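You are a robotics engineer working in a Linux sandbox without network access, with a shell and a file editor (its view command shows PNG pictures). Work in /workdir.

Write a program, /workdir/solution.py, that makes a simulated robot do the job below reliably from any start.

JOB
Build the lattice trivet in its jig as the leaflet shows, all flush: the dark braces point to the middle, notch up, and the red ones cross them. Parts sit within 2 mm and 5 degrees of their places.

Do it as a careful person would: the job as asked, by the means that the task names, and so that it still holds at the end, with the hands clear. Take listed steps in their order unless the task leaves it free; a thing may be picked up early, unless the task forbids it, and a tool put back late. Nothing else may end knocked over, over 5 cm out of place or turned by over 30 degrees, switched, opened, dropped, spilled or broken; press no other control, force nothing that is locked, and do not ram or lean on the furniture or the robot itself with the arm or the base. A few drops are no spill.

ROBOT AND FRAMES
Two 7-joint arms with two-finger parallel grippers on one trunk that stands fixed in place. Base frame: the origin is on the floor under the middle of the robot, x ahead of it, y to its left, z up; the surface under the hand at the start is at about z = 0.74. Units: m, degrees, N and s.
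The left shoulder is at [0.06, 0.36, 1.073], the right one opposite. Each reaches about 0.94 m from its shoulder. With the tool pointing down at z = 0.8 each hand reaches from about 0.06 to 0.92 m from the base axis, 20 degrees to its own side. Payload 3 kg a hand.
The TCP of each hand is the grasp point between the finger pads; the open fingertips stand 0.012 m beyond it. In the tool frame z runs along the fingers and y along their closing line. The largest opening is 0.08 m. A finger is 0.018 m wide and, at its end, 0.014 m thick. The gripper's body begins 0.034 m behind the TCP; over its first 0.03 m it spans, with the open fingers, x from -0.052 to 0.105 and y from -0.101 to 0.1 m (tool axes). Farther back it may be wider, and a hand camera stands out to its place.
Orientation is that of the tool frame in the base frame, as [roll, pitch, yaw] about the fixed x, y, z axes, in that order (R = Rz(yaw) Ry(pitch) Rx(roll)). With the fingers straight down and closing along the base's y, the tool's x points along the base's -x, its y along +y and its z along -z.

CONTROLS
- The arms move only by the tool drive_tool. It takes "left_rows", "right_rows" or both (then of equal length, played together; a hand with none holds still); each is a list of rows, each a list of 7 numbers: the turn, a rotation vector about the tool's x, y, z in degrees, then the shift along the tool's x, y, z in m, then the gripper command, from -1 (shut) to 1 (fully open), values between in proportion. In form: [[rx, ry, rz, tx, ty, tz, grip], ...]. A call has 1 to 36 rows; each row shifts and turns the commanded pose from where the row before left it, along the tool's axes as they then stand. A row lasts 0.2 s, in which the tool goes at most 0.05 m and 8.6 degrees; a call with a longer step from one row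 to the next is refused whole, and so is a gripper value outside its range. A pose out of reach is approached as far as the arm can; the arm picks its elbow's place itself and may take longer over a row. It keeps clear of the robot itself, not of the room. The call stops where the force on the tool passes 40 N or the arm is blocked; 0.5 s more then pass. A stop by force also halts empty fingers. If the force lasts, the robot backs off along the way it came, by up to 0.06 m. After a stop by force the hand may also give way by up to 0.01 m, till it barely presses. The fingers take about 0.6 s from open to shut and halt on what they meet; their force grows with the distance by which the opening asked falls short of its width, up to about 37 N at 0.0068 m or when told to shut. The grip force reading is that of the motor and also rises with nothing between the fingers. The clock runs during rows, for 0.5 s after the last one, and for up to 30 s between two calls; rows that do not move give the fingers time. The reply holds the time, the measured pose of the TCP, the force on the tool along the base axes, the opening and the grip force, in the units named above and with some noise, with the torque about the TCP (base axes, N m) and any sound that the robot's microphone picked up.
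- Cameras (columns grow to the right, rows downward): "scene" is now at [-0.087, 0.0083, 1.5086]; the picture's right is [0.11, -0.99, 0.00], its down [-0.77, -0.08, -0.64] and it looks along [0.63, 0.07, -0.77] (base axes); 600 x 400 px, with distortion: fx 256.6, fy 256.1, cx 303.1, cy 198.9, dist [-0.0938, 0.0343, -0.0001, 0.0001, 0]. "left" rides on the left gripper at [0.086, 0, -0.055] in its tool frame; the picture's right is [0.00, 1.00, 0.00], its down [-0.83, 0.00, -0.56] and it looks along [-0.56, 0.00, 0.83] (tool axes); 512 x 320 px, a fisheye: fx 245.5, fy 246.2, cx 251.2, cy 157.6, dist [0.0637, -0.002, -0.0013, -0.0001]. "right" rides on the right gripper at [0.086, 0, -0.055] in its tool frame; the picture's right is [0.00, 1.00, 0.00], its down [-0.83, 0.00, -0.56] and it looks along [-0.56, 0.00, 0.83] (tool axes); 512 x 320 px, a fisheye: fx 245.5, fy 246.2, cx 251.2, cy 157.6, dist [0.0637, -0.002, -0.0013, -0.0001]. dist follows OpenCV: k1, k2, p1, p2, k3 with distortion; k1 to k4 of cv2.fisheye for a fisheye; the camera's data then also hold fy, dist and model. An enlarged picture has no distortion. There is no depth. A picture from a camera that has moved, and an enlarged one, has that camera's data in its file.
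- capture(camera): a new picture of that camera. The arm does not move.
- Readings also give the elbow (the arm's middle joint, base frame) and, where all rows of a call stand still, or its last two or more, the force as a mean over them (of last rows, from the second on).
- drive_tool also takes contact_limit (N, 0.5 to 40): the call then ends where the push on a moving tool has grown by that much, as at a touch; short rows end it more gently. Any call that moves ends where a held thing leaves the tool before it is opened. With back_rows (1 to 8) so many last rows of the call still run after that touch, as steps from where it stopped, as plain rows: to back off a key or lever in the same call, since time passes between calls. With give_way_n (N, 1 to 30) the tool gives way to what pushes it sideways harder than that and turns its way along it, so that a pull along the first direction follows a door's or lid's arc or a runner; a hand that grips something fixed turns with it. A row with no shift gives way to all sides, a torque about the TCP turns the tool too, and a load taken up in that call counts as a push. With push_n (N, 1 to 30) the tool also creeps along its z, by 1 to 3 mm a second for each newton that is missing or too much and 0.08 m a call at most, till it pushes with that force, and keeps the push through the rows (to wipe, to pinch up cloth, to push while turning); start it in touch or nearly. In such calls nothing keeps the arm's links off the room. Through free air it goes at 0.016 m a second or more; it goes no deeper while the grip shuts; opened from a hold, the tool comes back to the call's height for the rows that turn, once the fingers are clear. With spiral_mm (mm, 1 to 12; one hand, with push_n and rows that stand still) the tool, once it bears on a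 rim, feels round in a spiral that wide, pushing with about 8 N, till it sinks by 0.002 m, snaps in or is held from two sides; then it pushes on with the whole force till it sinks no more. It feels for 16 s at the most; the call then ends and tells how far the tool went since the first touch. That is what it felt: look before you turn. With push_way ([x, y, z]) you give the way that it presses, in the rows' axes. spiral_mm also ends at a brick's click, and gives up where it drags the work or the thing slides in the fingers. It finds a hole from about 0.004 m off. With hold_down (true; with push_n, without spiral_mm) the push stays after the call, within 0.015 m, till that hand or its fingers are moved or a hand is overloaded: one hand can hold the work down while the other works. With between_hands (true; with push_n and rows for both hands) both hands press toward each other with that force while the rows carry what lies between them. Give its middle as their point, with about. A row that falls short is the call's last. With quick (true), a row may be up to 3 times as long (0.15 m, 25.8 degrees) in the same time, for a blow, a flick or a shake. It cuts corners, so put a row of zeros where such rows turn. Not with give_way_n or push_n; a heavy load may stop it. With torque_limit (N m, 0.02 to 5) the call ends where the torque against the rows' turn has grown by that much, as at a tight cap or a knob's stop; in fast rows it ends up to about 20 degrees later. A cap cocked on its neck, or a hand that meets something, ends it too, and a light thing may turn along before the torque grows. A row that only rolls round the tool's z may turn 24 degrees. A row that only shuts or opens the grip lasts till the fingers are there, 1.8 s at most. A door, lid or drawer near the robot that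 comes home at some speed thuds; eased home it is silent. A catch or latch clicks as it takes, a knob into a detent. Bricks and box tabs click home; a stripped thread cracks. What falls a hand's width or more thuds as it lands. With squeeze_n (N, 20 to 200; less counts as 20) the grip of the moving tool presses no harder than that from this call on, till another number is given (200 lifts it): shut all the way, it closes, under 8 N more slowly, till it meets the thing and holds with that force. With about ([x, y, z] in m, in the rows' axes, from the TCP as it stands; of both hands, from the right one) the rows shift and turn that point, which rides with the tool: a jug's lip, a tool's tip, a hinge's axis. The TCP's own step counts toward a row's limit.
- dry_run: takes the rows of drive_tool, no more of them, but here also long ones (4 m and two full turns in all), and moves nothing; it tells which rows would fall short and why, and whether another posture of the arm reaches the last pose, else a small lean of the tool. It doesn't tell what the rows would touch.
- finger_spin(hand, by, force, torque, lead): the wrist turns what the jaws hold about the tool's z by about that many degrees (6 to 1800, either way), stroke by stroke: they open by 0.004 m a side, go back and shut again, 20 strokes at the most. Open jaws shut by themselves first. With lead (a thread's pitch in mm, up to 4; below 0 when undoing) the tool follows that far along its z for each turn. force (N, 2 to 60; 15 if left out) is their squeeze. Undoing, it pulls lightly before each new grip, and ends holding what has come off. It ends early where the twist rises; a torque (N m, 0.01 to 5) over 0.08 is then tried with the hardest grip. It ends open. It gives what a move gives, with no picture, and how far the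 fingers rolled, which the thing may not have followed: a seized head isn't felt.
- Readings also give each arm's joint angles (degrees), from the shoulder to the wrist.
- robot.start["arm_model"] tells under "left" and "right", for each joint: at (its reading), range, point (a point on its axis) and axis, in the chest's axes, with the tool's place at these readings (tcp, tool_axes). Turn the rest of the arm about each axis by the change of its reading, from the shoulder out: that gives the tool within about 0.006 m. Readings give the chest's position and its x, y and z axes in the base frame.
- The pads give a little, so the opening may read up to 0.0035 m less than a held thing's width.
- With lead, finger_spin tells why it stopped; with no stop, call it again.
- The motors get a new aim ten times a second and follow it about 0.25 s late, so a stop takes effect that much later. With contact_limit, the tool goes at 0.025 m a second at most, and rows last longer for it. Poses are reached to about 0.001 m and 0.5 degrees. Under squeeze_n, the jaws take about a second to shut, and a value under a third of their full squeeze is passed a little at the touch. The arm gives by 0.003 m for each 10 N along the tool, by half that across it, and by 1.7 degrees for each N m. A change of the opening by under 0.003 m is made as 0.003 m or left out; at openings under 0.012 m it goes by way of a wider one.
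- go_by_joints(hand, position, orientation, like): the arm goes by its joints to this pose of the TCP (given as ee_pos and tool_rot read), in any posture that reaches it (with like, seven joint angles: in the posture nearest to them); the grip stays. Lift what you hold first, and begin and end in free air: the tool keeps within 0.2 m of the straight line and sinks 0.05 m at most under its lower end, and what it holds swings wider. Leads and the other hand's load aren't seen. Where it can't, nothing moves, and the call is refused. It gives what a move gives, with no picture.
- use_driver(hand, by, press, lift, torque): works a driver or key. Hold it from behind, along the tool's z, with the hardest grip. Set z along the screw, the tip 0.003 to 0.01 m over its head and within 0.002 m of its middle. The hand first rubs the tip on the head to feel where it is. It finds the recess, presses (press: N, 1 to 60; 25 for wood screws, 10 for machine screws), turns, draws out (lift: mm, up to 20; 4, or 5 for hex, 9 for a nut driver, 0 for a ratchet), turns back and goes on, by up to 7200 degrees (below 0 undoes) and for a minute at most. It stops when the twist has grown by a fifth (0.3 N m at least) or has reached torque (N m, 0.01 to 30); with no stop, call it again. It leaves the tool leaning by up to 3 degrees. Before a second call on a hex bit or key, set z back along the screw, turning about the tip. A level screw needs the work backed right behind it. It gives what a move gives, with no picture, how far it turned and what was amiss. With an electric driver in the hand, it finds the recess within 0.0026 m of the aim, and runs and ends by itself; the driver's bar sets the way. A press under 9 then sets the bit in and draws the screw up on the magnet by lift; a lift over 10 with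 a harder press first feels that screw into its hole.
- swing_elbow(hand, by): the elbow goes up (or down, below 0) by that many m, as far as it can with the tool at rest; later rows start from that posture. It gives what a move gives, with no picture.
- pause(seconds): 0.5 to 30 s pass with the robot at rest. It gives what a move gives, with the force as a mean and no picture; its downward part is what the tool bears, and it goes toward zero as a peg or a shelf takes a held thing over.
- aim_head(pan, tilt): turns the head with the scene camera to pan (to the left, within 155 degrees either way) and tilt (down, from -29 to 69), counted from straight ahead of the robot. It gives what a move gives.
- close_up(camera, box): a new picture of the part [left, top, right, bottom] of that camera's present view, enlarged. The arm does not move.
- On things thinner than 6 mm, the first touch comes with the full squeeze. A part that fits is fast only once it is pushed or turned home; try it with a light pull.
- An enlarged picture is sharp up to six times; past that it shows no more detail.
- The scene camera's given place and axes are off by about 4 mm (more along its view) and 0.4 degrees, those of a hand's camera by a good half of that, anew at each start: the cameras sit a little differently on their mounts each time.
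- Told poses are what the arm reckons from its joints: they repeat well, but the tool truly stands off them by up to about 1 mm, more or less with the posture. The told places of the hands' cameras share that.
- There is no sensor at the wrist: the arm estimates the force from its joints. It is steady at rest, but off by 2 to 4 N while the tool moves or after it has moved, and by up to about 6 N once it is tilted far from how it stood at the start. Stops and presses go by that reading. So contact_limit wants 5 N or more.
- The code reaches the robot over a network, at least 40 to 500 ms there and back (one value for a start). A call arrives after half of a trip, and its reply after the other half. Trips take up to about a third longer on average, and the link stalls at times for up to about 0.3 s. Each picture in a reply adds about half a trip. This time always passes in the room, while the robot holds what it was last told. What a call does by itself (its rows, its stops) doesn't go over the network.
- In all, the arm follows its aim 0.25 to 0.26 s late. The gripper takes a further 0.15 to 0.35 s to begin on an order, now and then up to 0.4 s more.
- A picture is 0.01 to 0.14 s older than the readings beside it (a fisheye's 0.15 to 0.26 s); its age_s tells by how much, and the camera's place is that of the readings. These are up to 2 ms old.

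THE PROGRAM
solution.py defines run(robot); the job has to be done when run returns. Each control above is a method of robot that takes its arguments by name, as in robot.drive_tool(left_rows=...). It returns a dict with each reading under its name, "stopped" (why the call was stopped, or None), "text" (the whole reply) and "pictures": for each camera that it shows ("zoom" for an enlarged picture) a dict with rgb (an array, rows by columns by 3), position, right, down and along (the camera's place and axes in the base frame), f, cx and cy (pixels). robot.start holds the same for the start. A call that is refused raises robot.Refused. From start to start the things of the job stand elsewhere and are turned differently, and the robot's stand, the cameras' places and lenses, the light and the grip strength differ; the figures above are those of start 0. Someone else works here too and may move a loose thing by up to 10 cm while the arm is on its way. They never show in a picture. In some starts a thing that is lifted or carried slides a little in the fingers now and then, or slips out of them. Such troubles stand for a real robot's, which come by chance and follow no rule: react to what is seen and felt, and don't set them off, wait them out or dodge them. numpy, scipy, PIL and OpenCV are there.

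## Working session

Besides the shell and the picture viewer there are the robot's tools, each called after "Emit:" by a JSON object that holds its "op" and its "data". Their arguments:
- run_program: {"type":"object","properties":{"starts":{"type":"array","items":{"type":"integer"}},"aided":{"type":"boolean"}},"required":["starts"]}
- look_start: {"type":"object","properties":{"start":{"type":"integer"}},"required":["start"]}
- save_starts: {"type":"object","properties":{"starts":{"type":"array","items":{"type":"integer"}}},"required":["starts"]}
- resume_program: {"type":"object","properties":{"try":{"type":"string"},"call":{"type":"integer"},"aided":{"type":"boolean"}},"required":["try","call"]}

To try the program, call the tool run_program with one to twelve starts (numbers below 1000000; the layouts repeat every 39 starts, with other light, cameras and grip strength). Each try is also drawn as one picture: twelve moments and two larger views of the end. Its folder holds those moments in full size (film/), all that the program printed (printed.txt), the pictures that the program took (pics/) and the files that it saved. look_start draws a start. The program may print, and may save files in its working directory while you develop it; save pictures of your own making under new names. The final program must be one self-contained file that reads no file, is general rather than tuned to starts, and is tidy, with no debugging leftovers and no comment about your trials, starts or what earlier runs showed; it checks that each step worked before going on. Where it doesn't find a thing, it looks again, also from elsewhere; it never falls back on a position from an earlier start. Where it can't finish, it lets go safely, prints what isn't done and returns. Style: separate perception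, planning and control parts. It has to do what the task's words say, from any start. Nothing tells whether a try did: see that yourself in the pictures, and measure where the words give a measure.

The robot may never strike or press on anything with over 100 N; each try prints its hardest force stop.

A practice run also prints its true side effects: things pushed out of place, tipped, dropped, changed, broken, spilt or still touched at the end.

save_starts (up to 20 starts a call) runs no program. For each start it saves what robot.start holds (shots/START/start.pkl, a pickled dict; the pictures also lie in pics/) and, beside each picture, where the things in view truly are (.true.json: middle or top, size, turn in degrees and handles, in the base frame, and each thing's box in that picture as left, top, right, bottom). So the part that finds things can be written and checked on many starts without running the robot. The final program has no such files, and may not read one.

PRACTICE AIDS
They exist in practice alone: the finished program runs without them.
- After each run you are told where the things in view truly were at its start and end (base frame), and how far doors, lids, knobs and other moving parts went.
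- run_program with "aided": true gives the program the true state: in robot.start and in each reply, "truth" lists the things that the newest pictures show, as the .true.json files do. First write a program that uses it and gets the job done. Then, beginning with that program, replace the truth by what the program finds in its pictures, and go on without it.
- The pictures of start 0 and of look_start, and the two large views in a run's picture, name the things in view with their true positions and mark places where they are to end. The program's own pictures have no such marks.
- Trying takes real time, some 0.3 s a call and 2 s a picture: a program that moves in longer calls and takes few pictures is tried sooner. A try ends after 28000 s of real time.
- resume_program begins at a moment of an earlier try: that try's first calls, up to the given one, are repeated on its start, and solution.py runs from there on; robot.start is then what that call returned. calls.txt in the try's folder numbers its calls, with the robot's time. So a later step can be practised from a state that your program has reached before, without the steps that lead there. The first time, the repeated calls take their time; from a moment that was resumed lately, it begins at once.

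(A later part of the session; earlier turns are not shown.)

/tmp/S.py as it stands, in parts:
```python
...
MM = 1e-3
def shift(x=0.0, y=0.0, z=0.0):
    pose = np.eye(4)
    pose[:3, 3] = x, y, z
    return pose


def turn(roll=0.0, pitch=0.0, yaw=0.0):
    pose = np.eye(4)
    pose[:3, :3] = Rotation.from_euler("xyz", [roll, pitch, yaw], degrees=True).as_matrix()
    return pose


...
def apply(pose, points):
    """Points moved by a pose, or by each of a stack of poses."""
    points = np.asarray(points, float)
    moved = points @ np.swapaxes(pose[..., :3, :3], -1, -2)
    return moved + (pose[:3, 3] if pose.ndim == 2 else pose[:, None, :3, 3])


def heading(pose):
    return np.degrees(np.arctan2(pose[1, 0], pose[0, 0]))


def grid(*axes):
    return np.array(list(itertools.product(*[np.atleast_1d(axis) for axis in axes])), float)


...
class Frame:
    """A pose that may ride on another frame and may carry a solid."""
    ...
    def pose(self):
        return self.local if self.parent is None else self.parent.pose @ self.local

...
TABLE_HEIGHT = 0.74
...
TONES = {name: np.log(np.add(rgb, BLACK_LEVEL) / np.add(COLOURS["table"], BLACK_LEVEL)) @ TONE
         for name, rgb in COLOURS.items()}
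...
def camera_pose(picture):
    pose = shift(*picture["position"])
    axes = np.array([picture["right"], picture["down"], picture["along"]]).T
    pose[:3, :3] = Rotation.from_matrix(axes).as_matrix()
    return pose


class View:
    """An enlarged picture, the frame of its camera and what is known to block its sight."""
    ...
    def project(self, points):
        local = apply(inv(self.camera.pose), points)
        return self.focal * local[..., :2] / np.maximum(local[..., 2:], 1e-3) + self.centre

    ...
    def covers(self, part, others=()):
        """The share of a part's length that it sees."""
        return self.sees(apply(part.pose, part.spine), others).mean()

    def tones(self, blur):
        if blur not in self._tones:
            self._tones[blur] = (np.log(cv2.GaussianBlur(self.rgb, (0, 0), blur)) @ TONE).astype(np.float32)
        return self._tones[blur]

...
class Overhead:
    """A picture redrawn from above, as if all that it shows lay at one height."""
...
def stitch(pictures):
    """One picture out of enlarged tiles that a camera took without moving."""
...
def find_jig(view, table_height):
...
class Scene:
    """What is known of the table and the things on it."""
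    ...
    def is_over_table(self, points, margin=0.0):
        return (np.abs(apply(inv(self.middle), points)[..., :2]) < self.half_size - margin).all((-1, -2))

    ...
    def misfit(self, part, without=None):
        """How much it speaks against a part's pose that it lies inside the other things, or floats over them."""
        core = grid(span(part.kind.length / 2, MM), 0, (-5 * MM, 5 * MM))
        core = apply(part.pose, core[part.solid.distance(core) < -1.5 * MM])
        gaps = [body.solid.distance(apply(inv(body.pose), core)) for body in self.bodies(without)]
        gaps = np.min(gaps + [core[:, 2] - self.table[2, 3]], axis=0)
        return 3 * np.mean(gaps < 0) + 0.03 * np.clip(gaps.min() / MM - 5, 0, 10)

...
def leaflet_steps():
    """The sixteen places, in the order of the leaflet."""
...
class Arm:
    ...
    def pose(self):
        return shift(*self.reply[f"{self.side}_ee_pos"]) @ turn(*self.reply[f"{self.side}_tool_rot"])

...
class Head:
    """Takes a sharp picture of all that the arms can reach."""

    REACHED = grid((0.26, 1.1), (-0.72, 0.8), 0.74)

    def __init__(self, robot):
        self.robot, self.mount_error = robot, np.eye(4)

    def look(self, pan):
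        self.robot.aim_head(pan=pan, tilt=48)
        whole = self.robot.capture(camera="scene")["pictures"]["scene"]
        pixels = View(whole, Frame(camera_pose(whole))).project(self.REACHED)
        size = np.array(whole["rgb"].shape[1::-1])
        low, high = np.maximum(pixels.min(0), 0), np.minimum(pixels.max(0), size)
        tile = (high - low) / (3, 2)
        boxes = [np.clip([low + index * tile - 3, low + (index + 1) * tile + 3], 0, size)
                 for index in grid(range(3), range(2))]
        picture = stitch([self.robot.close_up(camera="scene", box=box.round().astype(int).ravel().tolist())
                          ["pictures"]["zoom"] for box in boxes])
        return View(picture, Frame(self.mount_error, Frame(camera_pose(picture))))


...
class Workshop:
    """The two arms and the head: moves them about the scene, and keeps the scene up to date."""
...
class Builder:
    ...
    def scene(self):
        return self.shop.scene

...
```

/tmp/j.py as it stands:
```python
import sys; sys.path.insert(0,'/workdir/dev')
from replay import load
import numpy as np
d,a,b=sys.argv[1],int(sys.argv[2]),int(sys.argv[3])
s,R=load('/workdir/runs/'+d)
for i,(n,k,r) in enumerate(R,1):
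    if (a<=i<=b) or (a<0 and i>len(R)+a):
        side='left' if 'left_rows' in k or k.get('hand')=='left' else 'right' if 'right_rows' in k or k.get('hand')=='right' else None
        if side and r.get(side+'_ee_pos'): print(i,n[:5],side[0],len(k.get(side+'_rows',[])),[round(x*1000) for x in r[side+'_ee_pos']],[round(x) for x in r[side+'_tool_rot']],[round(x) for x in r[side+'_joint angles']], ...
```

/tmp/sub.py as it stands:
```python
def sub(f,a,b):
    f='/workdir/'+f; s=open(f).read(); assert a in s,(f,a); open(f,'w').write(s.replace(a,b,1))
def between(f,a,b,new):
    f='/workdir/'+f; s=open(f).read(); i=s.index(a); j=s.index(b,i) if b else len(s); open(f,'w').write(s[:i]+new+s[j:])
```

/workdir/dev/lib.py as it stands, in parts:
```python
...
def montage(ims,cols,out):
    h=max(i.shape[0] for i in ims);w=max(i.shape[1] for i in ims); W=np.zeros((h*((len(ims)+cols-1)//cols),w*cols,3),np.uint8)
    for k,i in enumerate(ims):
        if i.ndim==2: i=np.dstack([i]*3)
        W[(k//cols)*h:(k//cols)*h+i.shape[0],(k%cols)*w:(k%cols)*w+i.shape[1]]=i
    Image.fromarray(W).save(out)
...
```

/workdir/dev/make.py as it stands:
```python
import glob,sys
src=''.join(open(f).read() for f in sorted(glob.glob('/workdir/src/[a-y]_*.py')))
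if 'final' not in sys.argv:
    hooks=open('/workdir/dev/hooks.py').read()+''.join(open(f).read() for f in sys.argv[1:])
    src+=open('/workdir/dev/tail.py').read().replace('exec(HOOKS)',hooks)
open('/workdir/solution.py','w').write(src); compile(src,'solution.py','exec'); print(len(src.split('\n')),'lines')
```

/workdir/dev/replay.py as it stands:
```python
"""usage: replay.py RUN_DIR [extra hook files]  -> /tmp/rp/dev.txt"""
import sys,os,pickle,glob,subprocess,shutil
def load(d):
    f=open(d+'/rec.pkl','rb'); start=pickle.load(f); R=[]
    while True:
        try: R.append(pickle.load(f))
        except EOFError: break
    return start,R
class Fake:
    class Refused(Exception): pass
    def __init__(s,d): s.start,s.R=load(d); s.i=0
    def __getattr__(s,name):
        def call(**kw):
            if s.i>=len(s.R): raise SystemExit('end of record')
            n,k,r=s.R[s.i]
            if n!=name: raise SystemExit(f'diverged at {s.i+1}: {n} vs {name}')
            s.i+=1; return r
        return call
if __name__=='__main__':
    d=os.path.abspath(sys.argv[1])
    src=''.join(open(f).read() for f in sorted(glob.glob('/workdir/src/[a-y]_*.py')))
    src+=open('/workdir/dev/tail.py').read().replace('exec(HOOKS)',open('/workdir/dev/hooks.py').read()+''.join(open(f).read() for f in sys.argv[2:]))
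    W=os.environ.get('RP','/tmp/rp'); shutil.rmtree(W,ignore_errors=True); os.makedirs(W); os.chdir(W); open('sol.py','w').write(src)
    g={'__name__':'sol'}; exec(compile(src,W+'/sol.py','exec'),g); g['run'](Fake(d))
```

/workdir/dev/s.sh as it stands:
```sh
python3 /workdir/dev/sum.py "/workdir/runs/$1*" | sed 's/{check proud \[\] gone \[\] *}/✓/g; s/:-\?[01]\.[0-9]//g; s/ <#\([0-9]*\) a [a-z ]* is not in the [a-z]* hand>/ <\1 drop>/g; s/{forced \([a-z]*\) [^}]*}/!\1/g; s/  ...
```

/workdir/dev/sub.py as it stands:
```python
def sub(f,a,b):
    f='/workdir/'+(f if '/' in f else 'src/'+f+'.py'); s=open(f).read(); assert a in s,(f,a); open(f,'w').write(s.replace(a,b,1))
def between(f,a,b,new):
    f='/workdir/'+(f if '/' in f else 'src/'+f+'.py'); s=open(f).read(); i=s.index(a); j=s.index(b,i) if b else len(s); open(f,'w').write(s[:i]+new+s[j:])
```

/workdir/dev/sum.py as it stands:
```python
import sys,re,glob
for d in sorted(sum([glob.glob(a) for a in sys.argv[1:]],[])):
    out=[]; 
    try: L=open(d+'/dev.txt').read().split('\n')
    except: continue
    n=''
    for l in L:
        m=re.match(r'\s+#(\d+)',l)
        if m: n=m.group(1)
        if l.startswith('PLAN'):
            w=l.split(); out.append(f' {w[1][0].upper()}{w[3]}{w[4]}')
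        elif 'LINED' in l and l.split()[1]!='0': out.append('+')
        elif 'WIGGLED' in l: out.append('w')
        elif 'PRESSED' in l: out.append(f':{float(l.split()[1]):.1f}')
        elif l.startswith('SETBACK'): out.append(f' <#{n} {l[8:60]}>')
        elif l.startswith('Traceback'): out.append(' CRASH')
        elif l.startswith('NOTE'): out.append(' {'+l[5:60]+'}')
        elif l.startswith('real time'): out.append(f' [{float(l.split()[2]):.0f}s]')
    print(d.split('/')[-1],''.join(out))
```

```bash
cd /workdir && cat > /tmp/h.py <<'E'
_os=Scene.is_plausible
def _ip(self,view,part):
    r=_os(self,view,part)
    if part.pose[0,3]<.42: print('plaus',part.pose[:3,3].round(3),part.support,r,self.misfit(part),self.is_over_table(apply(part.pose, part.spine)),view.covers(part,self.loose),self.middle[:2,3],self.half_size)
    return r
Scene.is_plausible=_ip
_st=Scene.settle
def _s(self,view,kind,spots,*a,**k):
    r=_st(self,view,kind,spots,*a,**k)
    if spots[0][0,3]<.42: print('settle',kind.name,spots[0][:3,3].round(3),r.pose[:3,3].round(3),r.support)
    return r
Scene.settle=_s
_lf=Workshop.look_for_missing
def _l(self): print(self.scene.middle[:2,3],self.scene.half_size); raise SystemExit
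Workshop.look_for_missing=_l
E
python3 dev/replay.py runs/026_start127 /tmp/h.py 2>&1 | tail -8; python3 dev/replay.py runs/026_start128 /tmp/h.py 2>&1 | tail -8;  python3 dev/replay.py runs/024_start88 /tmp/h.py 2>&1 | tail -8
```

```text
    self.shop.look_for_missing()
    ~~~~~~~~~~~~~~~~~~~~~~~~~~^^
  File "/tmp/rp/sol.py", line 2045, in _l
    def _l(self): print(self.scene.middle[:2,3],self.scene.half_size); raise SystemExit
                                                                       ^^^^^^^^^^^^^^^^
SystemExit

diverged at 35: drive_tool vs capture
    self.shop.look_for_missing()
    ~~~~~~~~~~~~~~~~~~~~~~~~~~^^
  File "/tmp/rp/sol.py", line 2045, in _l
    def _l(self): print(self.scene.middle[:2,3],self.scene.half_size); raise SystemExit
                                                                       ^^^^^^^^^^^^^^^^
SystemExit

diverged at 38: drive_tool vs capture
    self.shop.look_for_missing()
    ~~~~~~~~~~~~~~~~~~~~~~~~~~^^
  File "/tmp/rp/sol.py", line 2045, in _l
    def _l(self): print(self.scene.middle[:2,3],self.scene.half_size); raise SystemExit
                                                                       ^^^^^^^^^^^^^^^^
SystemExit

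diverged at 36: drive_tool vs capture
```

```bash
cd /workdir && for r in 026_start127 026_start128 024_start88; do python3 dev/replay.py runs/$r /tmp/h.py 2>&1 | grep -e ^plaus -e ^settle -e '^\['; echo; done
```

```text
[0.67 0.03] [0.29 0.58]

[0.68 0.13] [0.28 0.58]

settle bar [ 0.34 -0.19  0.74] [ 0.34 -0.19  0.75] 0.9641559342946031
plaus [ 0.34 -0.19  0.75] 0.9641559342946031 True 0.0 True 1.0 [0.59 0.03] [0.37 0.58]
settle bar [0.31 0.5  0.74] [0.31 0.51 0.75] 0.05725522958208874
settle bar [0.33 0.5  0.74] [0.33 0.51 0.75] 0.04344793827357985
[0.59 0.03] [0.37 0.58]
```

```bash
cd /workdir && cat > /tmp/h.py <<'E'
_fe=find_table_edge
_ims=[]
def find_table_edge(view,table,yaw):
    r=_fe(view,table,yaw)
    if yaw==180:
        overhead = Overhead(view, table @ turn(yaw=yaw) @ shift(0.5), (0.3, 0.45), 3 * MM)
        warmth = overhead.tones[..., 1:] @ TONES["rail"][1:] * overhead.known
        ridge = np.median(warmth - ndimage.median_filter(warmth, (13, 1)), axis=1)
        print('[edge',r,(ridge[:90]*100).round().astype(int).tolist(), overhead.known.mean(1)[:90:5].round(1))
        cv2.imwrite('/tmp/m.png',cv2.resize(view.rgb[...,::-1].clip(0,255).astype(np.uint8),None,fx=.6,fy=.6,interpolation=cv2.INTER_AREA))
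    return r
def _l(self): raise SystemExit
Workshop.look_for_missing=_l
E
for r in 024_start88 026_start128 026_start127 ; do python3 dev/replay.py runs/$r /tmp/h.py 2>&1 | grep -e '^\[' | tr -d ','; echo; done
```

```text
[edge 0.428 [0 0 0 0 0 0 0 0 0 0 0 0 0 0 0 0 0 0 0 0 0 0 0 0 0 0 0 0 0 0 0 0 0 0 0 0 0 0 0 0 0 0 0 0 0 0 0 0 0 0 0 0 0 0 0 0 0 0 0 0 0 0 0 0 0 0 0 0 0 0 0 0 -1 -1 -1 -1 28 31 31 31 31 31 0 0 0 0 0 0 0 0] [1. 1. 1. 1. 1. 1. 1. 1. 1. 1. 1. 1. 1. 1. 1. 1. 1. 0.]
[edge 0.428 [0 0 0 0 0 0 0 0 0 0 0 0 0 0 0 0 0 0 0 0 0 0 0 0 0 0 0 0 0 0 0 0 0 0 0 0 0 0 0 0 0 0 0 0 0 0 0 0 0 0 0 0 0 0 0 0 0 0 0 0 0 0 0 0 0 0 0 0 0 0 0 0 -1 -1 -1 0 30 31 31 31 31 31 0 0 0 0 0 0 0 0] [1. 1. 1. 1. 1. 1. 1. 1. 1. 1. 1. 1. 1. 1. 1. 1. 1. 0.]

[edge 0.245 [0 0 0 0 0 0 0 0 0 0 0 0 0 0 0 0 0 0 0 0 0 0 0 0 0 0 0 0 0 0 0 0 0 0 0 0 0 0 0 0 0 0 0 0 0 0 0 0 0 0 0 0 0 0 0 0 0 0 0 0 0 0 0 0 0 0 0 0 0 0 0 0 0 0 0 0 -14 -13 -13 -13 -13 0 0 0 0 0 0 0 0 0] [1. 1. 1. 1. 1. 1. 1. 1. 1. 1. 1. 1. 1. 1. 1. 1. 1. 0.]
[edge 0.245 [0 0 0 0 0 0 0 0 0 0 0 0 0 0 0 0 0 0 0 0 0 0 0 0 0 0 0 0 0 0 0 0 0 0 0 0 0 0 0 0 0 0 0 0 0 0 0 0 0 0 0 0 0 0 0 0 0 0 0 0 0 0 0 0 0 0 0 0 0 0 0 0 0 0 0 0 -14 -14 -14 -13 -13 -9 0 0 0 0 0 0 0 0] [1. 1. 1. 1. 1. 1. 1. 1. 1. 1. 1. 1. 1. 1. 1. 1. 1. 0.]

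[edge 0.323 [0 0 0 0 0 0 0 0 0 0 0 0 0 0 0 0 0 0 0 0 0 0 0 0 0 0 0 0 0 0 0 0 0 0 0 0 0 0 0 0 0 0 0 0 0 0 0 0 0 0 0 0 0 0 0 0 0 0 0 0 0 0 0 0 0 0 0 0 0 0 0 0 0 0 0 -3 -2 -2 -2 -3 0 0 0 0 0 0 0 0 0 0] [1.  1.  1.  1.  1.  1.  1.  1.  1.  1.  1.  1.  1.  1.  1.  1.  0.3 0. ]
[edge 0.266 [0 0 0 0 0 0 0 0 0 0 0 0 0 0 0 0 0 0 0 0 0 0 0 0 0 0 0 0 0 0 0 0 0 0 0 0 0 0 0 0 0 0 0 0 0 0 0 0 0 0 0 0 0 0 0 0 0 0 0 0 0 0 0 0 0 0 0 0 0 0 0 0 0 0 0 -3 -2 -2 -2 -3 0 0 0 0 0 0 0 0 0 0] [1.  1.  1.  1.  1.  1.  1.  1.  1.  1.  1.  1.  1.  1.  1.  1.  0.3 0. ]
```

View /tmp/m.png

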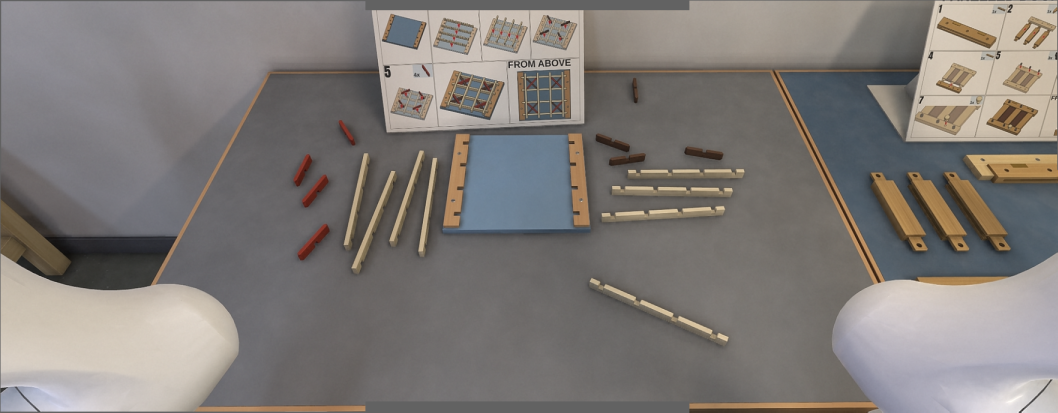

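```bash
cd /workdir && cat > /tmp/e.py <<'E'
import sys; sys.path.insert(0,'/workdir/dev')
from lib import *
from multiprocessing import Pool
def one(d):
    try: f=open(d+'/rec.pkl','rb')
    except FileNotFoundError: return None
    pickle.load(f); P=[]
    while len(P)<6:
        try: n,k,r=pickle.load(f)
        except EOFError: return None
        if n=='close_up': P.append(r['pictures']['zoom'])
    p=stitch(P); v=View(p,Frame(camera_pose(p))); j=find_jig(v,TABLE_HEIGHT); t=j.pose@shift(z=-.012); out=[]
    for yaw in (0,90,180,270):
        o=Overhead(v,t@turn(yaw=yaw)@shift(.5),(.3,.45),3*MM)
        w=o.tones[...,1:]@TONES['rail'][1:]*o.known; ridge=np.median(w-ndimage.median_filter(w,(13,1)),axis=1)
        e=find_table_edge(v,t,yaw); i=int(round((e-.2)/.003))
        out+=[(t@turn(yaw=yaw)@shift(e))[yaw//90%2,3],ridge.max(),ridge[:max(i-3,1)].max()]
    return out+[p['position'][0],p['position'][2],j.pose[2,3],P[0]['f'],P[0]['rgb'].shape[0]]
D=sorted(glob.glob('/workdir/runs/02[0-6]*'))
with Pool(2) as P: A=np.array([r for r in P.map(one,D) if r])
print(len(A)); print(np.percentile(A,[0,3,50,97,100],axis=0))
E
python3 /tmp/e.py
```

```text
72
[[  0.973   0.01    0.      0.53    0.83    0.003   0.187   0.      0.     -0.674   0.5     0.     -0.085   1.507   0.736 828.7   396.   ]
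 [  0.975   0.012   0.      0.541   1.051   0.003   0.191   0.001   0.     -0.664   0.718   0.     -0.085   1.511   0.741 832.352 396.   ]
 [  0.987   0.055   0.001   0.636   1.123   0.007   0.203   0.216   0.002  -0.57    0.98    0.001  -0.084   1.512   0.751 839.7   396.   ]
 [  1.089   0.512   0.003   0.74    1.19    0.013   0.305   0.791   0.007  -0.464   1.117   0.003  -0.084   1.512   0.76  910.1   396.   ]
 [  1.092   0.585   0.004   0.749   1.192   0.016   0.381   1.053   0.019  -0.458   1.176   0.006  -0.08    1.512   0.761 926.6   396.   ]]
```

```bash
cd /workdir && python3 - <<'E'
exec(open('/workdir/dev/sub.py').read())
sub('c_finding','(0.3, 0.45), 3 * MM)\n    warmth','(0.3, 0.5), 3 * MM)\n    warmth')
sub('c_finding','np.median(warmth - ndimage.median_filter(warmth, (13, 1)), axis=1)','np.percentile(warmth - ndimage.median_filter(warmth, (13, 1)), 62, axis=1)')
sub('e_control','grid((0.26, 1.1),','grid((0.15, 1.1),')
E
sed -i 's/(.3,.45)/(.3,.5)/; s/np.median(w-ndimage.median_filter(w,(13,1)),axis=1)/np.percentile(w-ndimage.median_filter(w,(13,1)),62,axis=1)/' /tmp/e.py; python3 /tmp/e.py; python3 - <<'E'
import sys; sys.path.insert(0,'/workdir/dev')
from lib import *
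from replay import load
s,R=load('/workdir/runs/026_start127')
w=[r for n,k,r in R if n=='capture'][0]['pictures']['scene']
for x in (.26,.15): print(View(w,Frame(camera_pose(w))).project(grid((x,1.1),(-.72,.8),.74)).round().tolist())
print([k['box'] for n,k,r in R if n=='close_up'][:6],[r['pictures']['zoom']['rgb'].shape for n,k,r in R if n=='close_up'][:6])
E
```

```text
72
[[  0.971   0.358   0.002   0.53    0.979   0.006   0.186   0.019   0.003  -0.674   0.699   0.003  -0.085   1.507   0.736 828.7   396.   ]
 [  0.978   0.548   0.003   0.541   1.089   0.007   0.187   0.078   0.003  -0.664   0.784   0.003  -0.085   1.511   0.741 832.352 396.   ]
 [  0.988   0.706   0.006   0.636   1.146   0.014   0.201   0.554   0.006  -0.57    1.014   0.006  -0.084   1.512   0.751 839.7   396.   ]
 [  1.09    0.818   0.011   0.74    1.208   0.027   0.298   1.25    0.015  -0.464   1.165   0.011  -0.084   1.512   0.76  910.1   396.   ]
 [  1.091   0.828   0.013   0.749   1.235   0.032   0.301   1.255   0.129  -0.458   1.204   0.012  -0.08    1.512   0.761 926.6   396.   ]]
[[592.0, 304.0], [-18.0, 304.0], [473.0, 113.0], [114.0, 113.0]]
[[621.0, 351.0], [-51.0, 351.0], [473.0, 113.0], [114.0, 113.0]]
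[[0, 110, 200, 212], [0, 206, 200, 307], [194, 110, 398, 212], [194, 206, 398, 307], [392, 110, 595, 212], [392, 206, 595, 307]] [(396, 600, 3), (396, 600, 3), (396, 600, 3), (396, 600, 3), (396, 600, 3), (396, 600, 3)]
```

```bash
cd /workdir && python3 dev/replay.py runs/024_start87 dev/dump.py 2>&1 | tail -3; grep -c . /tmp/rp/dev.txt; grep -e PLAN -e CRASH /tmp/rp/dev.txt | tail -2 | cut -c1-150; python3 dev/make.py dev/drops.py dev/dump.py
```

```text
SystemExit: diverged at 36: close_up vs drive_tool

diverged at 36: close_up vs capture
80
PLAN lower bar 1 l 2.93 b0[376,-250]-43 pick [180, 0, 137] put [717.53  34.93] [174, 0, 90] 24
2111 lines
```

Emit:
{"op": "run_program", "data": {"starts": [125,126,127,128,129,130,131,132,133,134,135,136], "aided": true}}

```text
start 125: the program ran to its end; ended at 1753 s after 798 calls; force stops 0; side effects: none; picture: runs/027_start125/film.png
truly, at the start (base frame, m): 
truly, at the end (base frame, m):

start 126: the program ran to its end; ended at 2426 s after 1039 calls; force stops 0; side effects: none; picture: runs/027_start126/film.png
truly, at the start (base frame, m): 
truly, at the end (base frame, m):

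start 127: the program ran to its end; ended at 2623 s after 1080 calls; force stops 0; side effects: none; picture: runs/027_start127/film.png
truly, at the start (base frame, m): 
truly, at the end (base frame, m):

start 128: the program ran to its end; ended at 2078 s after 898 calls; force stops 0; side effects: none; picture: runs/027_start128/film.png
truly, at the start (base frame, m): 
truly, at the end (base frame, m): lattice bar middle [0.656, 0.135, 0.76], turned -90.0 degrees; lattice bar middle [0.625, 0.166, 0.761], turned 0.0 degrees; dark brace middle [0.687, 0.197, 0.76], turned -135.0 degrees; red brace middle [0.687, 0.197, 0.76], turned -45.0 degrees; lattice bar middle [0.594, 0.135, 0.76], turned -90.0 degrees; lattice bar middle [0.625, 0.042, 0.761], turned 0.0 degrees; dark brace middle [0.564, 0.197, 0.76], turned -45.0 degrees; red brace middle [0.687, 0.073, 0.76], turned -135.0 degrees; lattice bar middle [0.532, 0.135, 0.76], turned -90.0 degrees; lattice bar middle [0.625, 0.104, 0.761], turned 0.0 degrees; dark brace middle [0.563, 0.073, 0.76], turned -135.0 degrees; red brace middle [0.563, 0.073, 0.76], turned -46.0 degrees; lattice bar middle [0.718, 0.135, 0.76], turned -90.0 degrees; lattice bar middle [0.625, 0.228, 0.761], turned 0.0 degrees; dark brace middle [0.687, 0.073, 0.76], turned -45.0 degrees; red brace middle [0.564, 0.197, 0.76], turned 45.0 degrees

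start 129: the program ran to its end; ended at 2130 s after 884 calls; force stops 0; side effects: none; picture: runs/027_start129/film.png
truly, at the start (base frame, m): 
truly, at the end (base frame, m):

start 130: the program ran to its end; ended at 2057 s after 882 calls; force stops 0; side effects: none; picture: runs/027_start130/film.png
truly, at the start (base frame, m): lattice bar middle [0.375, -0.065, 0.748], turned -120.0 degrees; lattice bar middle [0.621, 0.225, 0.749], turned 1.0 degrees; dark brace middle [0.698, -0.169, 0.748], turned 86.0 degrees; red brace middle [0.539, 0.408, 0.748], turned -9.0 degrees; lattice bar middle [0.519, -0.276, 0.748], turned -113.0 degrees; lattice bar middle [0.635, 0.25, 0.749], turned 0.0 degrees; dark brace middle [0.695, -0.303, 0.748], turned -86.0 degrees; red brace middle [0.555, 0.358, 0.748], turned -16.0 degrees; lattice bar middle [0.629, -0.254, 0.748], turned -110.0 degrees; lattice bar middle [0.717, 0.28, 0.749], turned 0.0 degrees; dark brace middle [0.747, -0.271, 0.748], turned -137.0 degrees; red brace middle [0.707, 0.418, 0.748], turned -31.0 degrees; lattice bar middle [0.885, -0.375, 0.748], turned 51.0 degrees; lattice bar middle [0.629, 0.307, 0.749], turned 0.0 degrees; dark brace middle [0.642, -0.416, 0.748], turned -93.0 degrees; red brace middle [0.77, 0.345, 0.748], turned 17.0 degrees
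truly, at the end (base frame, m): lattice bar middle [0.718, 0.035, 0.76], turned -90.0 degrees; lattice bar middle [0.625, 0.066, 0.761], turned 0.0 degrees; dark brace middle [0.687, -0.027, 0.76], turned -45.0 degrees; red brace middle [0.688, 0.097, 0.76], turned -45.0 degrees; lattice bar middle [0.656, 0.035, 0.76], turned -90.0 degrees; lattice bar middle [0.625, -0.058, 0.761], turned 0.0 degrees; dark brace middle [0.563, -0.026, 0.76], turned -135.0 degrees; red brace middle [0.687, -0.027, 0.76], turned 45.0 degrees; lattice bar middle [0.594, 0.035, 0.76], turned -90.0 degrees; lattice bar middle [0.625, 0.128, 0.761], turned 0.0 degrees; dark brace middle [0.564, 0.098, 0.76], turned 135.0 degrees; red brace middle [0.564, 0.098, 0.76], turned 45.0 degrees; lattice bar middle [0.532, 0.035, 0.76], turned 90.0 degrees; lattice bar middle [0.625, 0.005, 0.761], turned 0.0 degrees; dark brace middle [0.687, 0.097, 0.76], turned 45.0 degrees; red brace middle [0.563, -0.027, 0.76], turned -46.0 degrees

start 131: the program ran to its end; ended at 1197 s after 641 calls; force stops 1, the hardest at 40 N; side effects: none; picture: runs/027_start131/film.png
truly, at the start (base frame, m): 
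truly, at the end (base frame, m):

start 132: the program ran to its end; ended at 2151 s after 937 calls; force stops 0; side effects: none; picture: runs/027_start132/film.png
truly, at the start (base frame, m): 
truly, at the end (base frame, m): lattice bar middle [0.756, 0.035, 0.76], turned -90.0 degrees; lattice bar middle [0.725, -0.058, 0.761], turned -180.0 degrees; dark brace middle [0.787, -0.027, 0.76], turned -45.0 degrees; red brace middle [0.787, 0.097, 0.76], turned -45.0 degrees; lattice bar middle [0.694, 0.035, 0.76], turned -90.0 degrees; lattice bar middle [0.725, 0.128, 0.761], turned 0.0 degrees; dark brace middle [0.787, 0.097, 0.76], turned -135.0 degrees; red brace middle [0.663, -0.027, 0.76], turned 135.0 degrees; lattice bar middle [0.818, 0.035, 0.76], turned 90.0 degrees; lattice bar middle [0.725, 0.066, 0.761], turned -180.0 degrees; dark brace middle [0.663, 0.097, 0.76], turned -45.0 degrees; red brace middle [0.787, -0.027, 0.76], turned -134.0 degrees; lattice bar middle [0.632, 0.035, 0.76], turned -90.0 degrees; lattice bar middle [0.725, 0.004, 0.761], turned 180.0 degrees; dark brace middle [0.663, -0.027, 0.76], turned 45.0 degrees; red brace middle [0.663, 0.097, 0.76], turned 45.0 degrees

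start 133: the program ran to its end; ended at 1648 s after 752 calls; force stops 0; side effects: none; picture: runs/027_start133/film.png
truly, at the start (base frame, m): 
truly, at the end (base frame, m): lattice bar middle [0.656, -0.015, 0.76], turned -90.0 degrees; lattice bar middle [0.625, -0.108, 0.761], turned -180.0 degrees; dark brace middle [0.563, -0.077, 0.76], turned 45.0 degrees; red brace middle [0.688, -0.078, 0.76], turned 45.0 degrees; lattice bar middle [0.594, -0.015, 0.76], turned 90.0 degrees; lattice bar middle [0.625, 0.016, 0.761], turned -180.0 degrees; dark brace middle [0.687, 0.047, 0.76], turned -135.0 degrees; red brace middle [0.687, 0.047, 0.76], turned 135.0 degrees; lattice bar middle [0.718, -0.015, 0.76], turned 90.0 degrees; lattice bar middle [0.625, 0.078, 0.761], turned 0.0 degrees; dark brace middle [0.688, -0.078, 0.76], turned -45.0 degrees; red brace middle [0.563, -0.077, 0.76], turned -45.0 degrees; lattice bar middle [0.532, -0.015, 0.76], turned 90.0 degrees; lattice bar middle [0.625, -0.046, 0.761], turned 0.0 degrees; dark brace middle [0.564, 0.047, 0.76], turned -45.0 degrees; red brace middle [0.564, 0.047, 0.76], turned 45.0 degrees

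start 134: the program ran to its end; ended at 1960 s after 774 calls; force stops 0; side effects: none; picture: runs/027_start134/film.png
truly, at the start (base frame, m): lattice bar middle [0.614, -0.181, 0.748], turned -91.0 degrees; lattice bar middle [0.655, 0.253, 0.749], turned 4.0 degrees; dark brace middle [0.698, -0.107, 0.748], turned -80.0 degrees; red brace middle [0.462, 0.435, 0.748], turned 4.0 degrees; lattice bar middle [0.539, -0.219, 0.748], turned -75.0 degrees; lattice bar middle [0.655, 0.295, 0.749], turned -5.0 degrees; dark brace middle [0.699, -0.204, 0.748], turned -103.0 degrees; red brace middle [0.566, 0.423, 0.748], turned 4.0 degrees; lattice bar middle [0.343, -0.029, 0.748], turned -112.0 degrees; lattice bar middle [0.582, 0.349, 0.749], turned 2.0 degrees; dark brace middle [0.743, -0.151, 0.748], turned -83.0 degrees; red brace middle [0.82, 0.342, 0.748], turned 5.0 degrees; lattice bar middle [0.654, -0.183, 0.748], turned -86.0 degrees; lattice bar middle [0.611, 0.387, 0.749], turned 4.0 degrees; dark brace middle [0.861, -0.241, 0.748], turned -28.0 degrees; red brace middle [0.82, 0.419, 0.748], turned -20.0 degrees
truly, at the end (base frame, m):

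start 135: the program ran to its end; ended at 2414 s after 1058 calls; force stops 0; side effects: none; picture: runs/027_start135/film.png
truly, at the start (base frame, m): 
truly, at the end (base frame, m):

start 136: the program ran to its end; ended at 2310 s after 891 calls; force stops 0; side effects: none; picture: runs/027_start136/film.png
truly, at the start (base frame, m): 
truly, at the end (base frame, m):
```

```bash
cd /workdir; bash dev/s.sh 027 | cut -c1-800; cat > dev/endcheck.py <<'E'
"""Checks the last truth of aided runs against the places."""
import sys,glob; sys.path.insert(0,'/workdir/dev')
from lib import *
from replay import load
for d in sorted(sum([glob.glob('/workdir/runs/'+a+'*') for a in sys.argv[1:]],[])):
    s,R=load(d); T=[r['truth'] for n,k,r in R if n=='capture' and r.get('truth')]
    if not T: print(d[14:],'no truth'); continue
    T=[t for t in T[-1] if t['name'].split()[-1] in('bar','brace')]
    L=open(d+'/dev.txt').read(); J=np.mean([np.array(m.split(),float) for m in re.findall(r'CAL .* jig \[(.*?)\]',L)],0)
    jig=shift(round((J[0]-25)/50)*.05+.025,round((J[1]-35)/50)*.05+.035,.752); worst=[0,0,0]; n=0
    for p in leaflet_steps():
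        P=jig@p.pose; c=[t for t in T if t['name'].endswith(p.kind.name)]
        if not c: continue
        t=min(c,key=lambda t:norm(np.array(t['centre'])-P[:3,3])+abs((t['yaw']-heading(P)+90)%180-90)*1e-3)
        e=[norm(np.array(t['centre'])-P[:3,3])*1e3,abs((t['yaw']-heading(P)+90)%180-90),abs(t['tilt']-p.stance)]
        worst=np.maximum(worst,e); n+=e[0]<2 and e[1]<5 and e[2]<5
    print(d[14:],len(T),'parts,',n,'ok; worst',np.round(worst,1))
E
python3 dev/endcheck.py 027
```

```text
027_start125 L1r L2rw L3r L4r U1l U2l U3l U4l !way <269 drop> ✓ U4lD U4lH U4l !way <343 drop> ✓ U4lF ✓ U4l <#399 the bar has slid in the fingers> ✓ U4l D1r D2r+ D3r D4rF <577 drop> ✓ D4rF D4r R1l R2l R3l !way <699 drop> ✓ R3lF ✓ R3l R4l ✓ [2120s]
027_start126 L1l !way <45 drop> ✓ L1rF ✓ L1l !way <98 drop> ✓ L1lF L1lF <#127 the left fingers did not close on a bar> ✓ L1rF ✓ L1l !over <185 drop> ✓ L1rF ✓ L1r+w L2rF L2rw L3lH L3l+ L4rH L4rw U1l <492 drop> ✓ U1lwww U2l <#554 the bar has slid in the fingers> ✓ U2r !way <590 drop> ✓ U2lF ✓ U2l !low <650 drop> ✓ U3l <679 drop> ✓ U3l U4l D1r D2r D3r D4r R1l R2l R3l R4l ✓ [2700s]
027_start127 L1r L2r L3r <103 drop> ✓ L3r L4l <160 drop> ✓ L4rF ✓ L4l !way <214 drop> ✓ L4rF ✓ L4rH L4r U1l !low <348 drop> ✓ U2l U3l U4l D1r D2r D3r !way <530 drop> {check proud ['dark brace 2'] gone [] } D3lF ✓ D3rF D3r D4lH D4l !way <655 drop> ✓ D4lH D4lH D4l R1l !low <751 drop> ✓w:10.6 <#771 red brace 1 is not flush> ✓ R1lF {check proud ['dark brace 1'] gone [] }w:6.1 <#819 dark brace 1 is not flush> ✓ D1lF D1lF ✓ D1lH D1l R1l R2l R3l R4lF R4l ✓ [2921s]
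027_start128 L1l L2r !way <76 drop> ✓ L2rF ✓ L2lww L3rw L4r+ U1l U2l U3l U4l D1l D2r D3r !way <410 drop> ✓ D3rF D3r D4rH D4rF D4rH D4r !low <544 drop> ✓ <#560 no part for dark brace 4 can be taken> ✓ D4lF ✓ D4l R1l R2l !way <655 drop> ✓ R2lF ✓ R2l !low <708 drop> ✓w:10.7 <#727 red brace 2 is not flush> ✓ R2rF ✓ R2r R3l <810 drop> ✓ R3l R4lF R4l ✓ [2501s]
027_start129 L1r L2r !over <81 drop> ✓w:5.4 <#100 lower bar 2 is not flush> ✓ L2rF ✓ L2r L3r !over <174 drop> ✓ L3rF ✓ L3rF ✓ L3r !way <245 drop> ✓ L3rF ✓ L3r L4r U1l U2l !way <395 drop> ✓ U2rF ✓ U2r U3r !way <481 drop> ✓ U3rF <#498 a bar is not where it was> ✓ U3rF ✓ U3r <#548 the bar has slid in the fingers> ✓ U3rw U4l D1r D2r D3r D4r R1l R2lF R2r R3l R4l ✓ [2544s]
027_start130 L1rw L2rw L3r !way <113 drop> ✓ L3rF ✓ L3r !way <167 drop> ✓ L3rF ✓ L3r !over <218 drop> ✓w:5.5 <#238 lower bar 3 is not flush> ✓ L3rF ✓ L3l !way <293 drop> ✓ L3rF ✓ L3l L4r U1l U2l !way <438 drop> ✓ U2l <459 drop> ✓ U2l U3lw U4lDw U4rH U4r D1r D2r D3r D4r <716 drop> ✓ D4r R1l R2l R3l R4l+ ✓ [2557s]
027_start131 L1l !low+++ <#82 lower bar 1 does not go in> ✓ L1l L2r L3r !way <177 drop> ✓ L3rF ✓ L3l L4rw U1l U2l U3l U4l D1r D2r D3r D4r R1l R2l !low <550 drop> ✓w R3l:20.2 R4l ✓ [1482s]
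027_start132 L1lwww L2r L3rw L4r U1lwww U2l U3l !low <259 drop> ✓ U4l D1rF D1l D2rF D2r D3rF D3r D4rF D4r !over <472 drop> {check proud ['dark brace 3'] gone [] }w:10.4 <#493 dark brace 4 is not flush> ✓ D4lF <#515 a dark brace is not where it was> {check proud ['dark brace 3'] gone [] } D4lF <#537 a dark brace is not where it was> ✓ D4rF <#554 a dark brace is not where it was> {check proud ['dark brace 3'] gone [] } D4rF ✓ D4r R1l !way <639 drop> ✓ R1lF ✓ R1l !way <691 drop> ✓ R1lF ✓ R1l !way <742 drop> ✓ R1l R2lF R2r R3lF R3l R4lH R4r ✓ [2545s]
027_start133 L1r L2rw L3rw L4r U1l !over <165 drop> ✓ U1rF ✓ U1rw U2l !way <246 drop> ✓ U2lF ✓ U2l !way <298 drop> ✓ U2rF ✓ U2l U3l U4l !way <410 drop> ✓ U4lH U4l !low <478 drop> ✓ D1r D2rF D2r D3rF D3r <#592 no part for dark brace 4 can be taken> ✓ D4r R1l R2l+ R3l R4l ✓ [2125s]
027_start134 L1rwww L2r L3r L4r !way <159 drop> ✓ L4lF ✓ L4l U1l U2l !low <284 drop> ✓ U3l !low <323 drop> ✓ U4l !way <360 drop> ✓ U4rH U4r !way <425 drop> ✓ U4lF ✓ U4l D1l D2r D3rF D3r+ D4rF D4r R1l R2l R3l R4lF R4l ✓ [2198s]
027_start135 L1r L2r L3r L4r <143 drop> ✓ L4r <165 drop> ✓ L4l !low <201 drop> ✓ww:5.7 <#225 lower bar 4 is not flush> ✓ L4lF ✓ L4lw U1l U2l <#349 the bar has slid in the fingers> ✓ U2l <#381 the bar has slid in the fingers> ✓ U2l U3l U4l !way <469 drop> ✓ U4lF <495 drop> ✓ U4rH U4r D1r D2r D3r D4r R1l R2l R3l !way <763 drop> ✓ R3lF R3lH <#781 a red brace is not where it was> ✓ R3l !way <809 drop> ✓ R3lF {check proud ['dark brace 2', 'dark brace 3'] gone [] } R3l !way <872 drop> {check proud ['dark brace 3'] gone [] } R3lF <#900 the fingers met something beside a red brace> ✓ R3lH R3l+ R4lH R4l ✓ [3146s]
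027_start136 L1l L2l !way <72 drop> ✓ L2lF ✓ L2lwww L3rwww L4r !way <196 drop> ✓ L4lF ✓ L4l !way <250 drop> ✓ L4lF ✓ L4lwww U1l !way <335 drop> ✓ U1lF ✓ U1l U2l U3lwww U4l !way <478 drop> ✓ U4lF U4lF U4lDw U4lH U4l D1rF D1l D2rF D2l D3rF D3l D4rF D4r R1l R2l R3l R4lF R4l ✓ [2718s]
027_start125 16 parts, 11 ok; worst [444.4  63.    0. ]
027_start126 no truth
027_start127 16 parts, 11 ok; worst [276.2  45.    0. ]
027_start128 16 parts, 16 ok; worst [1.1 1.  0. ]
027_start129 no truth
027_start130 16 parts, 16 ok; worst [1.5 1.  0. ]
027_start131 16 parts, 13 ok; worst [176.1   1.   13. ]
027_start132 16 parts, 16 ok; worst [0.5 1.  0. ]
027_start133 16 parts, 16 ok; worst [1.5 0.  0. ]
027_start134 16 parts, 7 ok; worst [400.2  55.    0. ]
027_start135 16 parts, 14 ok; worst [176.1   0.   90. ]
027_start136 16 parts, 7 ok; worst [423.8  63.    0. ]
```

```bash
cd /workdir && cat > dev/ends.py <<'E'
"""Montage of the jig in the last head view of runs -> /tmp/m.png"""
import sys,glob; sys.path.insert(0,'/workdir/dev')
from lib import *
from replay import load
ims=[]
for d in sorted(sum([glob.glob('/workdir/runs/'+a+'*') for a in sys.argv[1:]],[])):
    s,R=load(d); i=max(i for i,(n,k,r) in enumerate(R) if n=='aim_head')
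    p=stitch([r['pictures']['zoom'] for n,k,r in R[i+2:i+8]]); v=View(p,Frame(camera_pose(p)))
    i0=min(i for i,(n,k,r) in enumerate(R) if n=='aim_head'); p0=stitch([r['pictures']['zoom'] for n,k,r in R[i0+2:i0+8]])
    j=find_jig(View(p0,Frame(camera_pose(p0))),TABLE_HEIGHT); c=v.project(j.pose[:3,3]).round().astype(int)
    im=np.clip(p['rgb'][c[1]-95:c[1]+95,c[0]-140:c[0]+140]*1.3,0,255).astype(np.uint8); im=cv2.resize(im,None,fx=1.65,fy=1.65,interpolation=cv2.INTER_CUBIC)
    cv2.putText(im,f'{d[14:]} +{len(R)-i-8}',(4,14),0,.5,(255,255,0),1); ims.append(im)
montage(ims,3,'/tmp/m.png')
E
python3 dev/ends.py 027; grep -n "" runs/027_start131/dev.txt | sed -n '/PLAN red brace 3/,/PLAN red brace 4/p' | cut -d: -f2- | cut -c1-170 | tail -22; python3 /tmp/j.py 027_start131 1 700 100 | grep "40 N"
```

```text
      #589 close_up 
  SIGHT h [-0.07 -0.34 -0.5   0.18 -0.37 -0.24] arm [-0.38 -0.46  0.26  0.06] part-goal [ -0.9   -0.19 -22.68  -0.51  -3.82   0.41] sup 0.96 0.93 lat [0.07 0.51 0.1 ]
  HEIGHTS [25.08 20.29] 22.7
      #590 t=1115.7 l n=3 [563.2  96.9 795.8] [179.1, 3.3, 45.1] F [-0.5, 0.5, 0.5] w 0.0065 
      #591 t=1116.8 l n=3 [564.1  97.6 795. ] [179.6, 3.5, 45.1] F [0.6, 0.7, 1.2] w 0.0065 
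      #592 t=1118.0 l n=3 [563.4  97.3 795.6] [179.6, 3.5, 45.1] F [1.0, -0.1, -0.2] w 0.0065 
      #593 t=1119.2 l n=3 [563.4  96.6 795. ] [179.6, 3.5, 45.1] F [-0.4, -0.4, -0.2] w 0.0065 
      #594 t=1120.3 l n=3 [563.4  96.9 794.8] [179.6, 3.5, 45.1] F [1.9, 1.3, -0.6] w 0.0065 
  LINED 0 [-0.25 -0.03  0.44 -0.12 -0.01  0.01]
      #595 t=1121.3 l n=2 [563.5  96.8 790.1] [179.6, 3.5, 45.1] F [0.1, 1.2, 0.6] w 0.0065 
      #596 t=1122.9 l n=5 [564.1  96.6 785.4] [179.8, -0.5, 45.1] F [0.1, -0.4, 0.4] w 0.0065 
      #597 close_up 
  SIGHT h [-0.08 -0.42 -0.53 -0.08 -0.31 -0.24] arm [ 0.06 -0.33  0.19  0.03] part-goal [  0.55   0.71 -12.85  -0.11   0.14  -0.1 ] sup 0.94 0.89 lat [0.36 0.42 0.11]
  HEIGHTS [12.76 12.94] 12.9
  RELEASE
      #598 t=1126.0 l n=1 [564.1  96.8 785.3] [179.8, -0.5, 45.1] F [0.9, -0.4, 0.0] w 0.0133 
      #599 t=1127.0 l n=2 [563.6  97.1 801.4] [179.8, -0.5, 45.1] F [0.9, 1.4, 0.0] w 0.0133 
      #600 t=1128.0 l n=2 [562.7  97.6 803.3] [179.4, -0.1, 45.1] F [0.5, 0.3, 0.4] w 0.0 
      #601 t=1130.9 l n=11 [562.7  97.2 781.6] [179.5, -0.1, 45.1] F [0.2, -0.1, 2.0] w 0.0 stopped in row 11 (left hand): the force on the tool changed by as much as was
  PRESSED 0.2 left 0.1
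      #602 t=1131.9 l n=2 [562.8  97.8 800.8] [179.4, -0.1, 45.1] F [1.2, 0.0, -0.3] w 0.0 
PLAN red brace 4 l 3.95 r180[753,381]34 pick [180, 0, 34] put [563.64 -26.77] [180, 0, -45] 23
569 drive r 35 [687, -25, 781] [-179, 0, 120] [36, 52, -10, 84, 10, 46, 82] 10 stopped in row 13 (right hand): the force on the tool passed its limit at 40 N (the readings are from after the stop); the commanded pose is now the measured one clock: 1071.6
```

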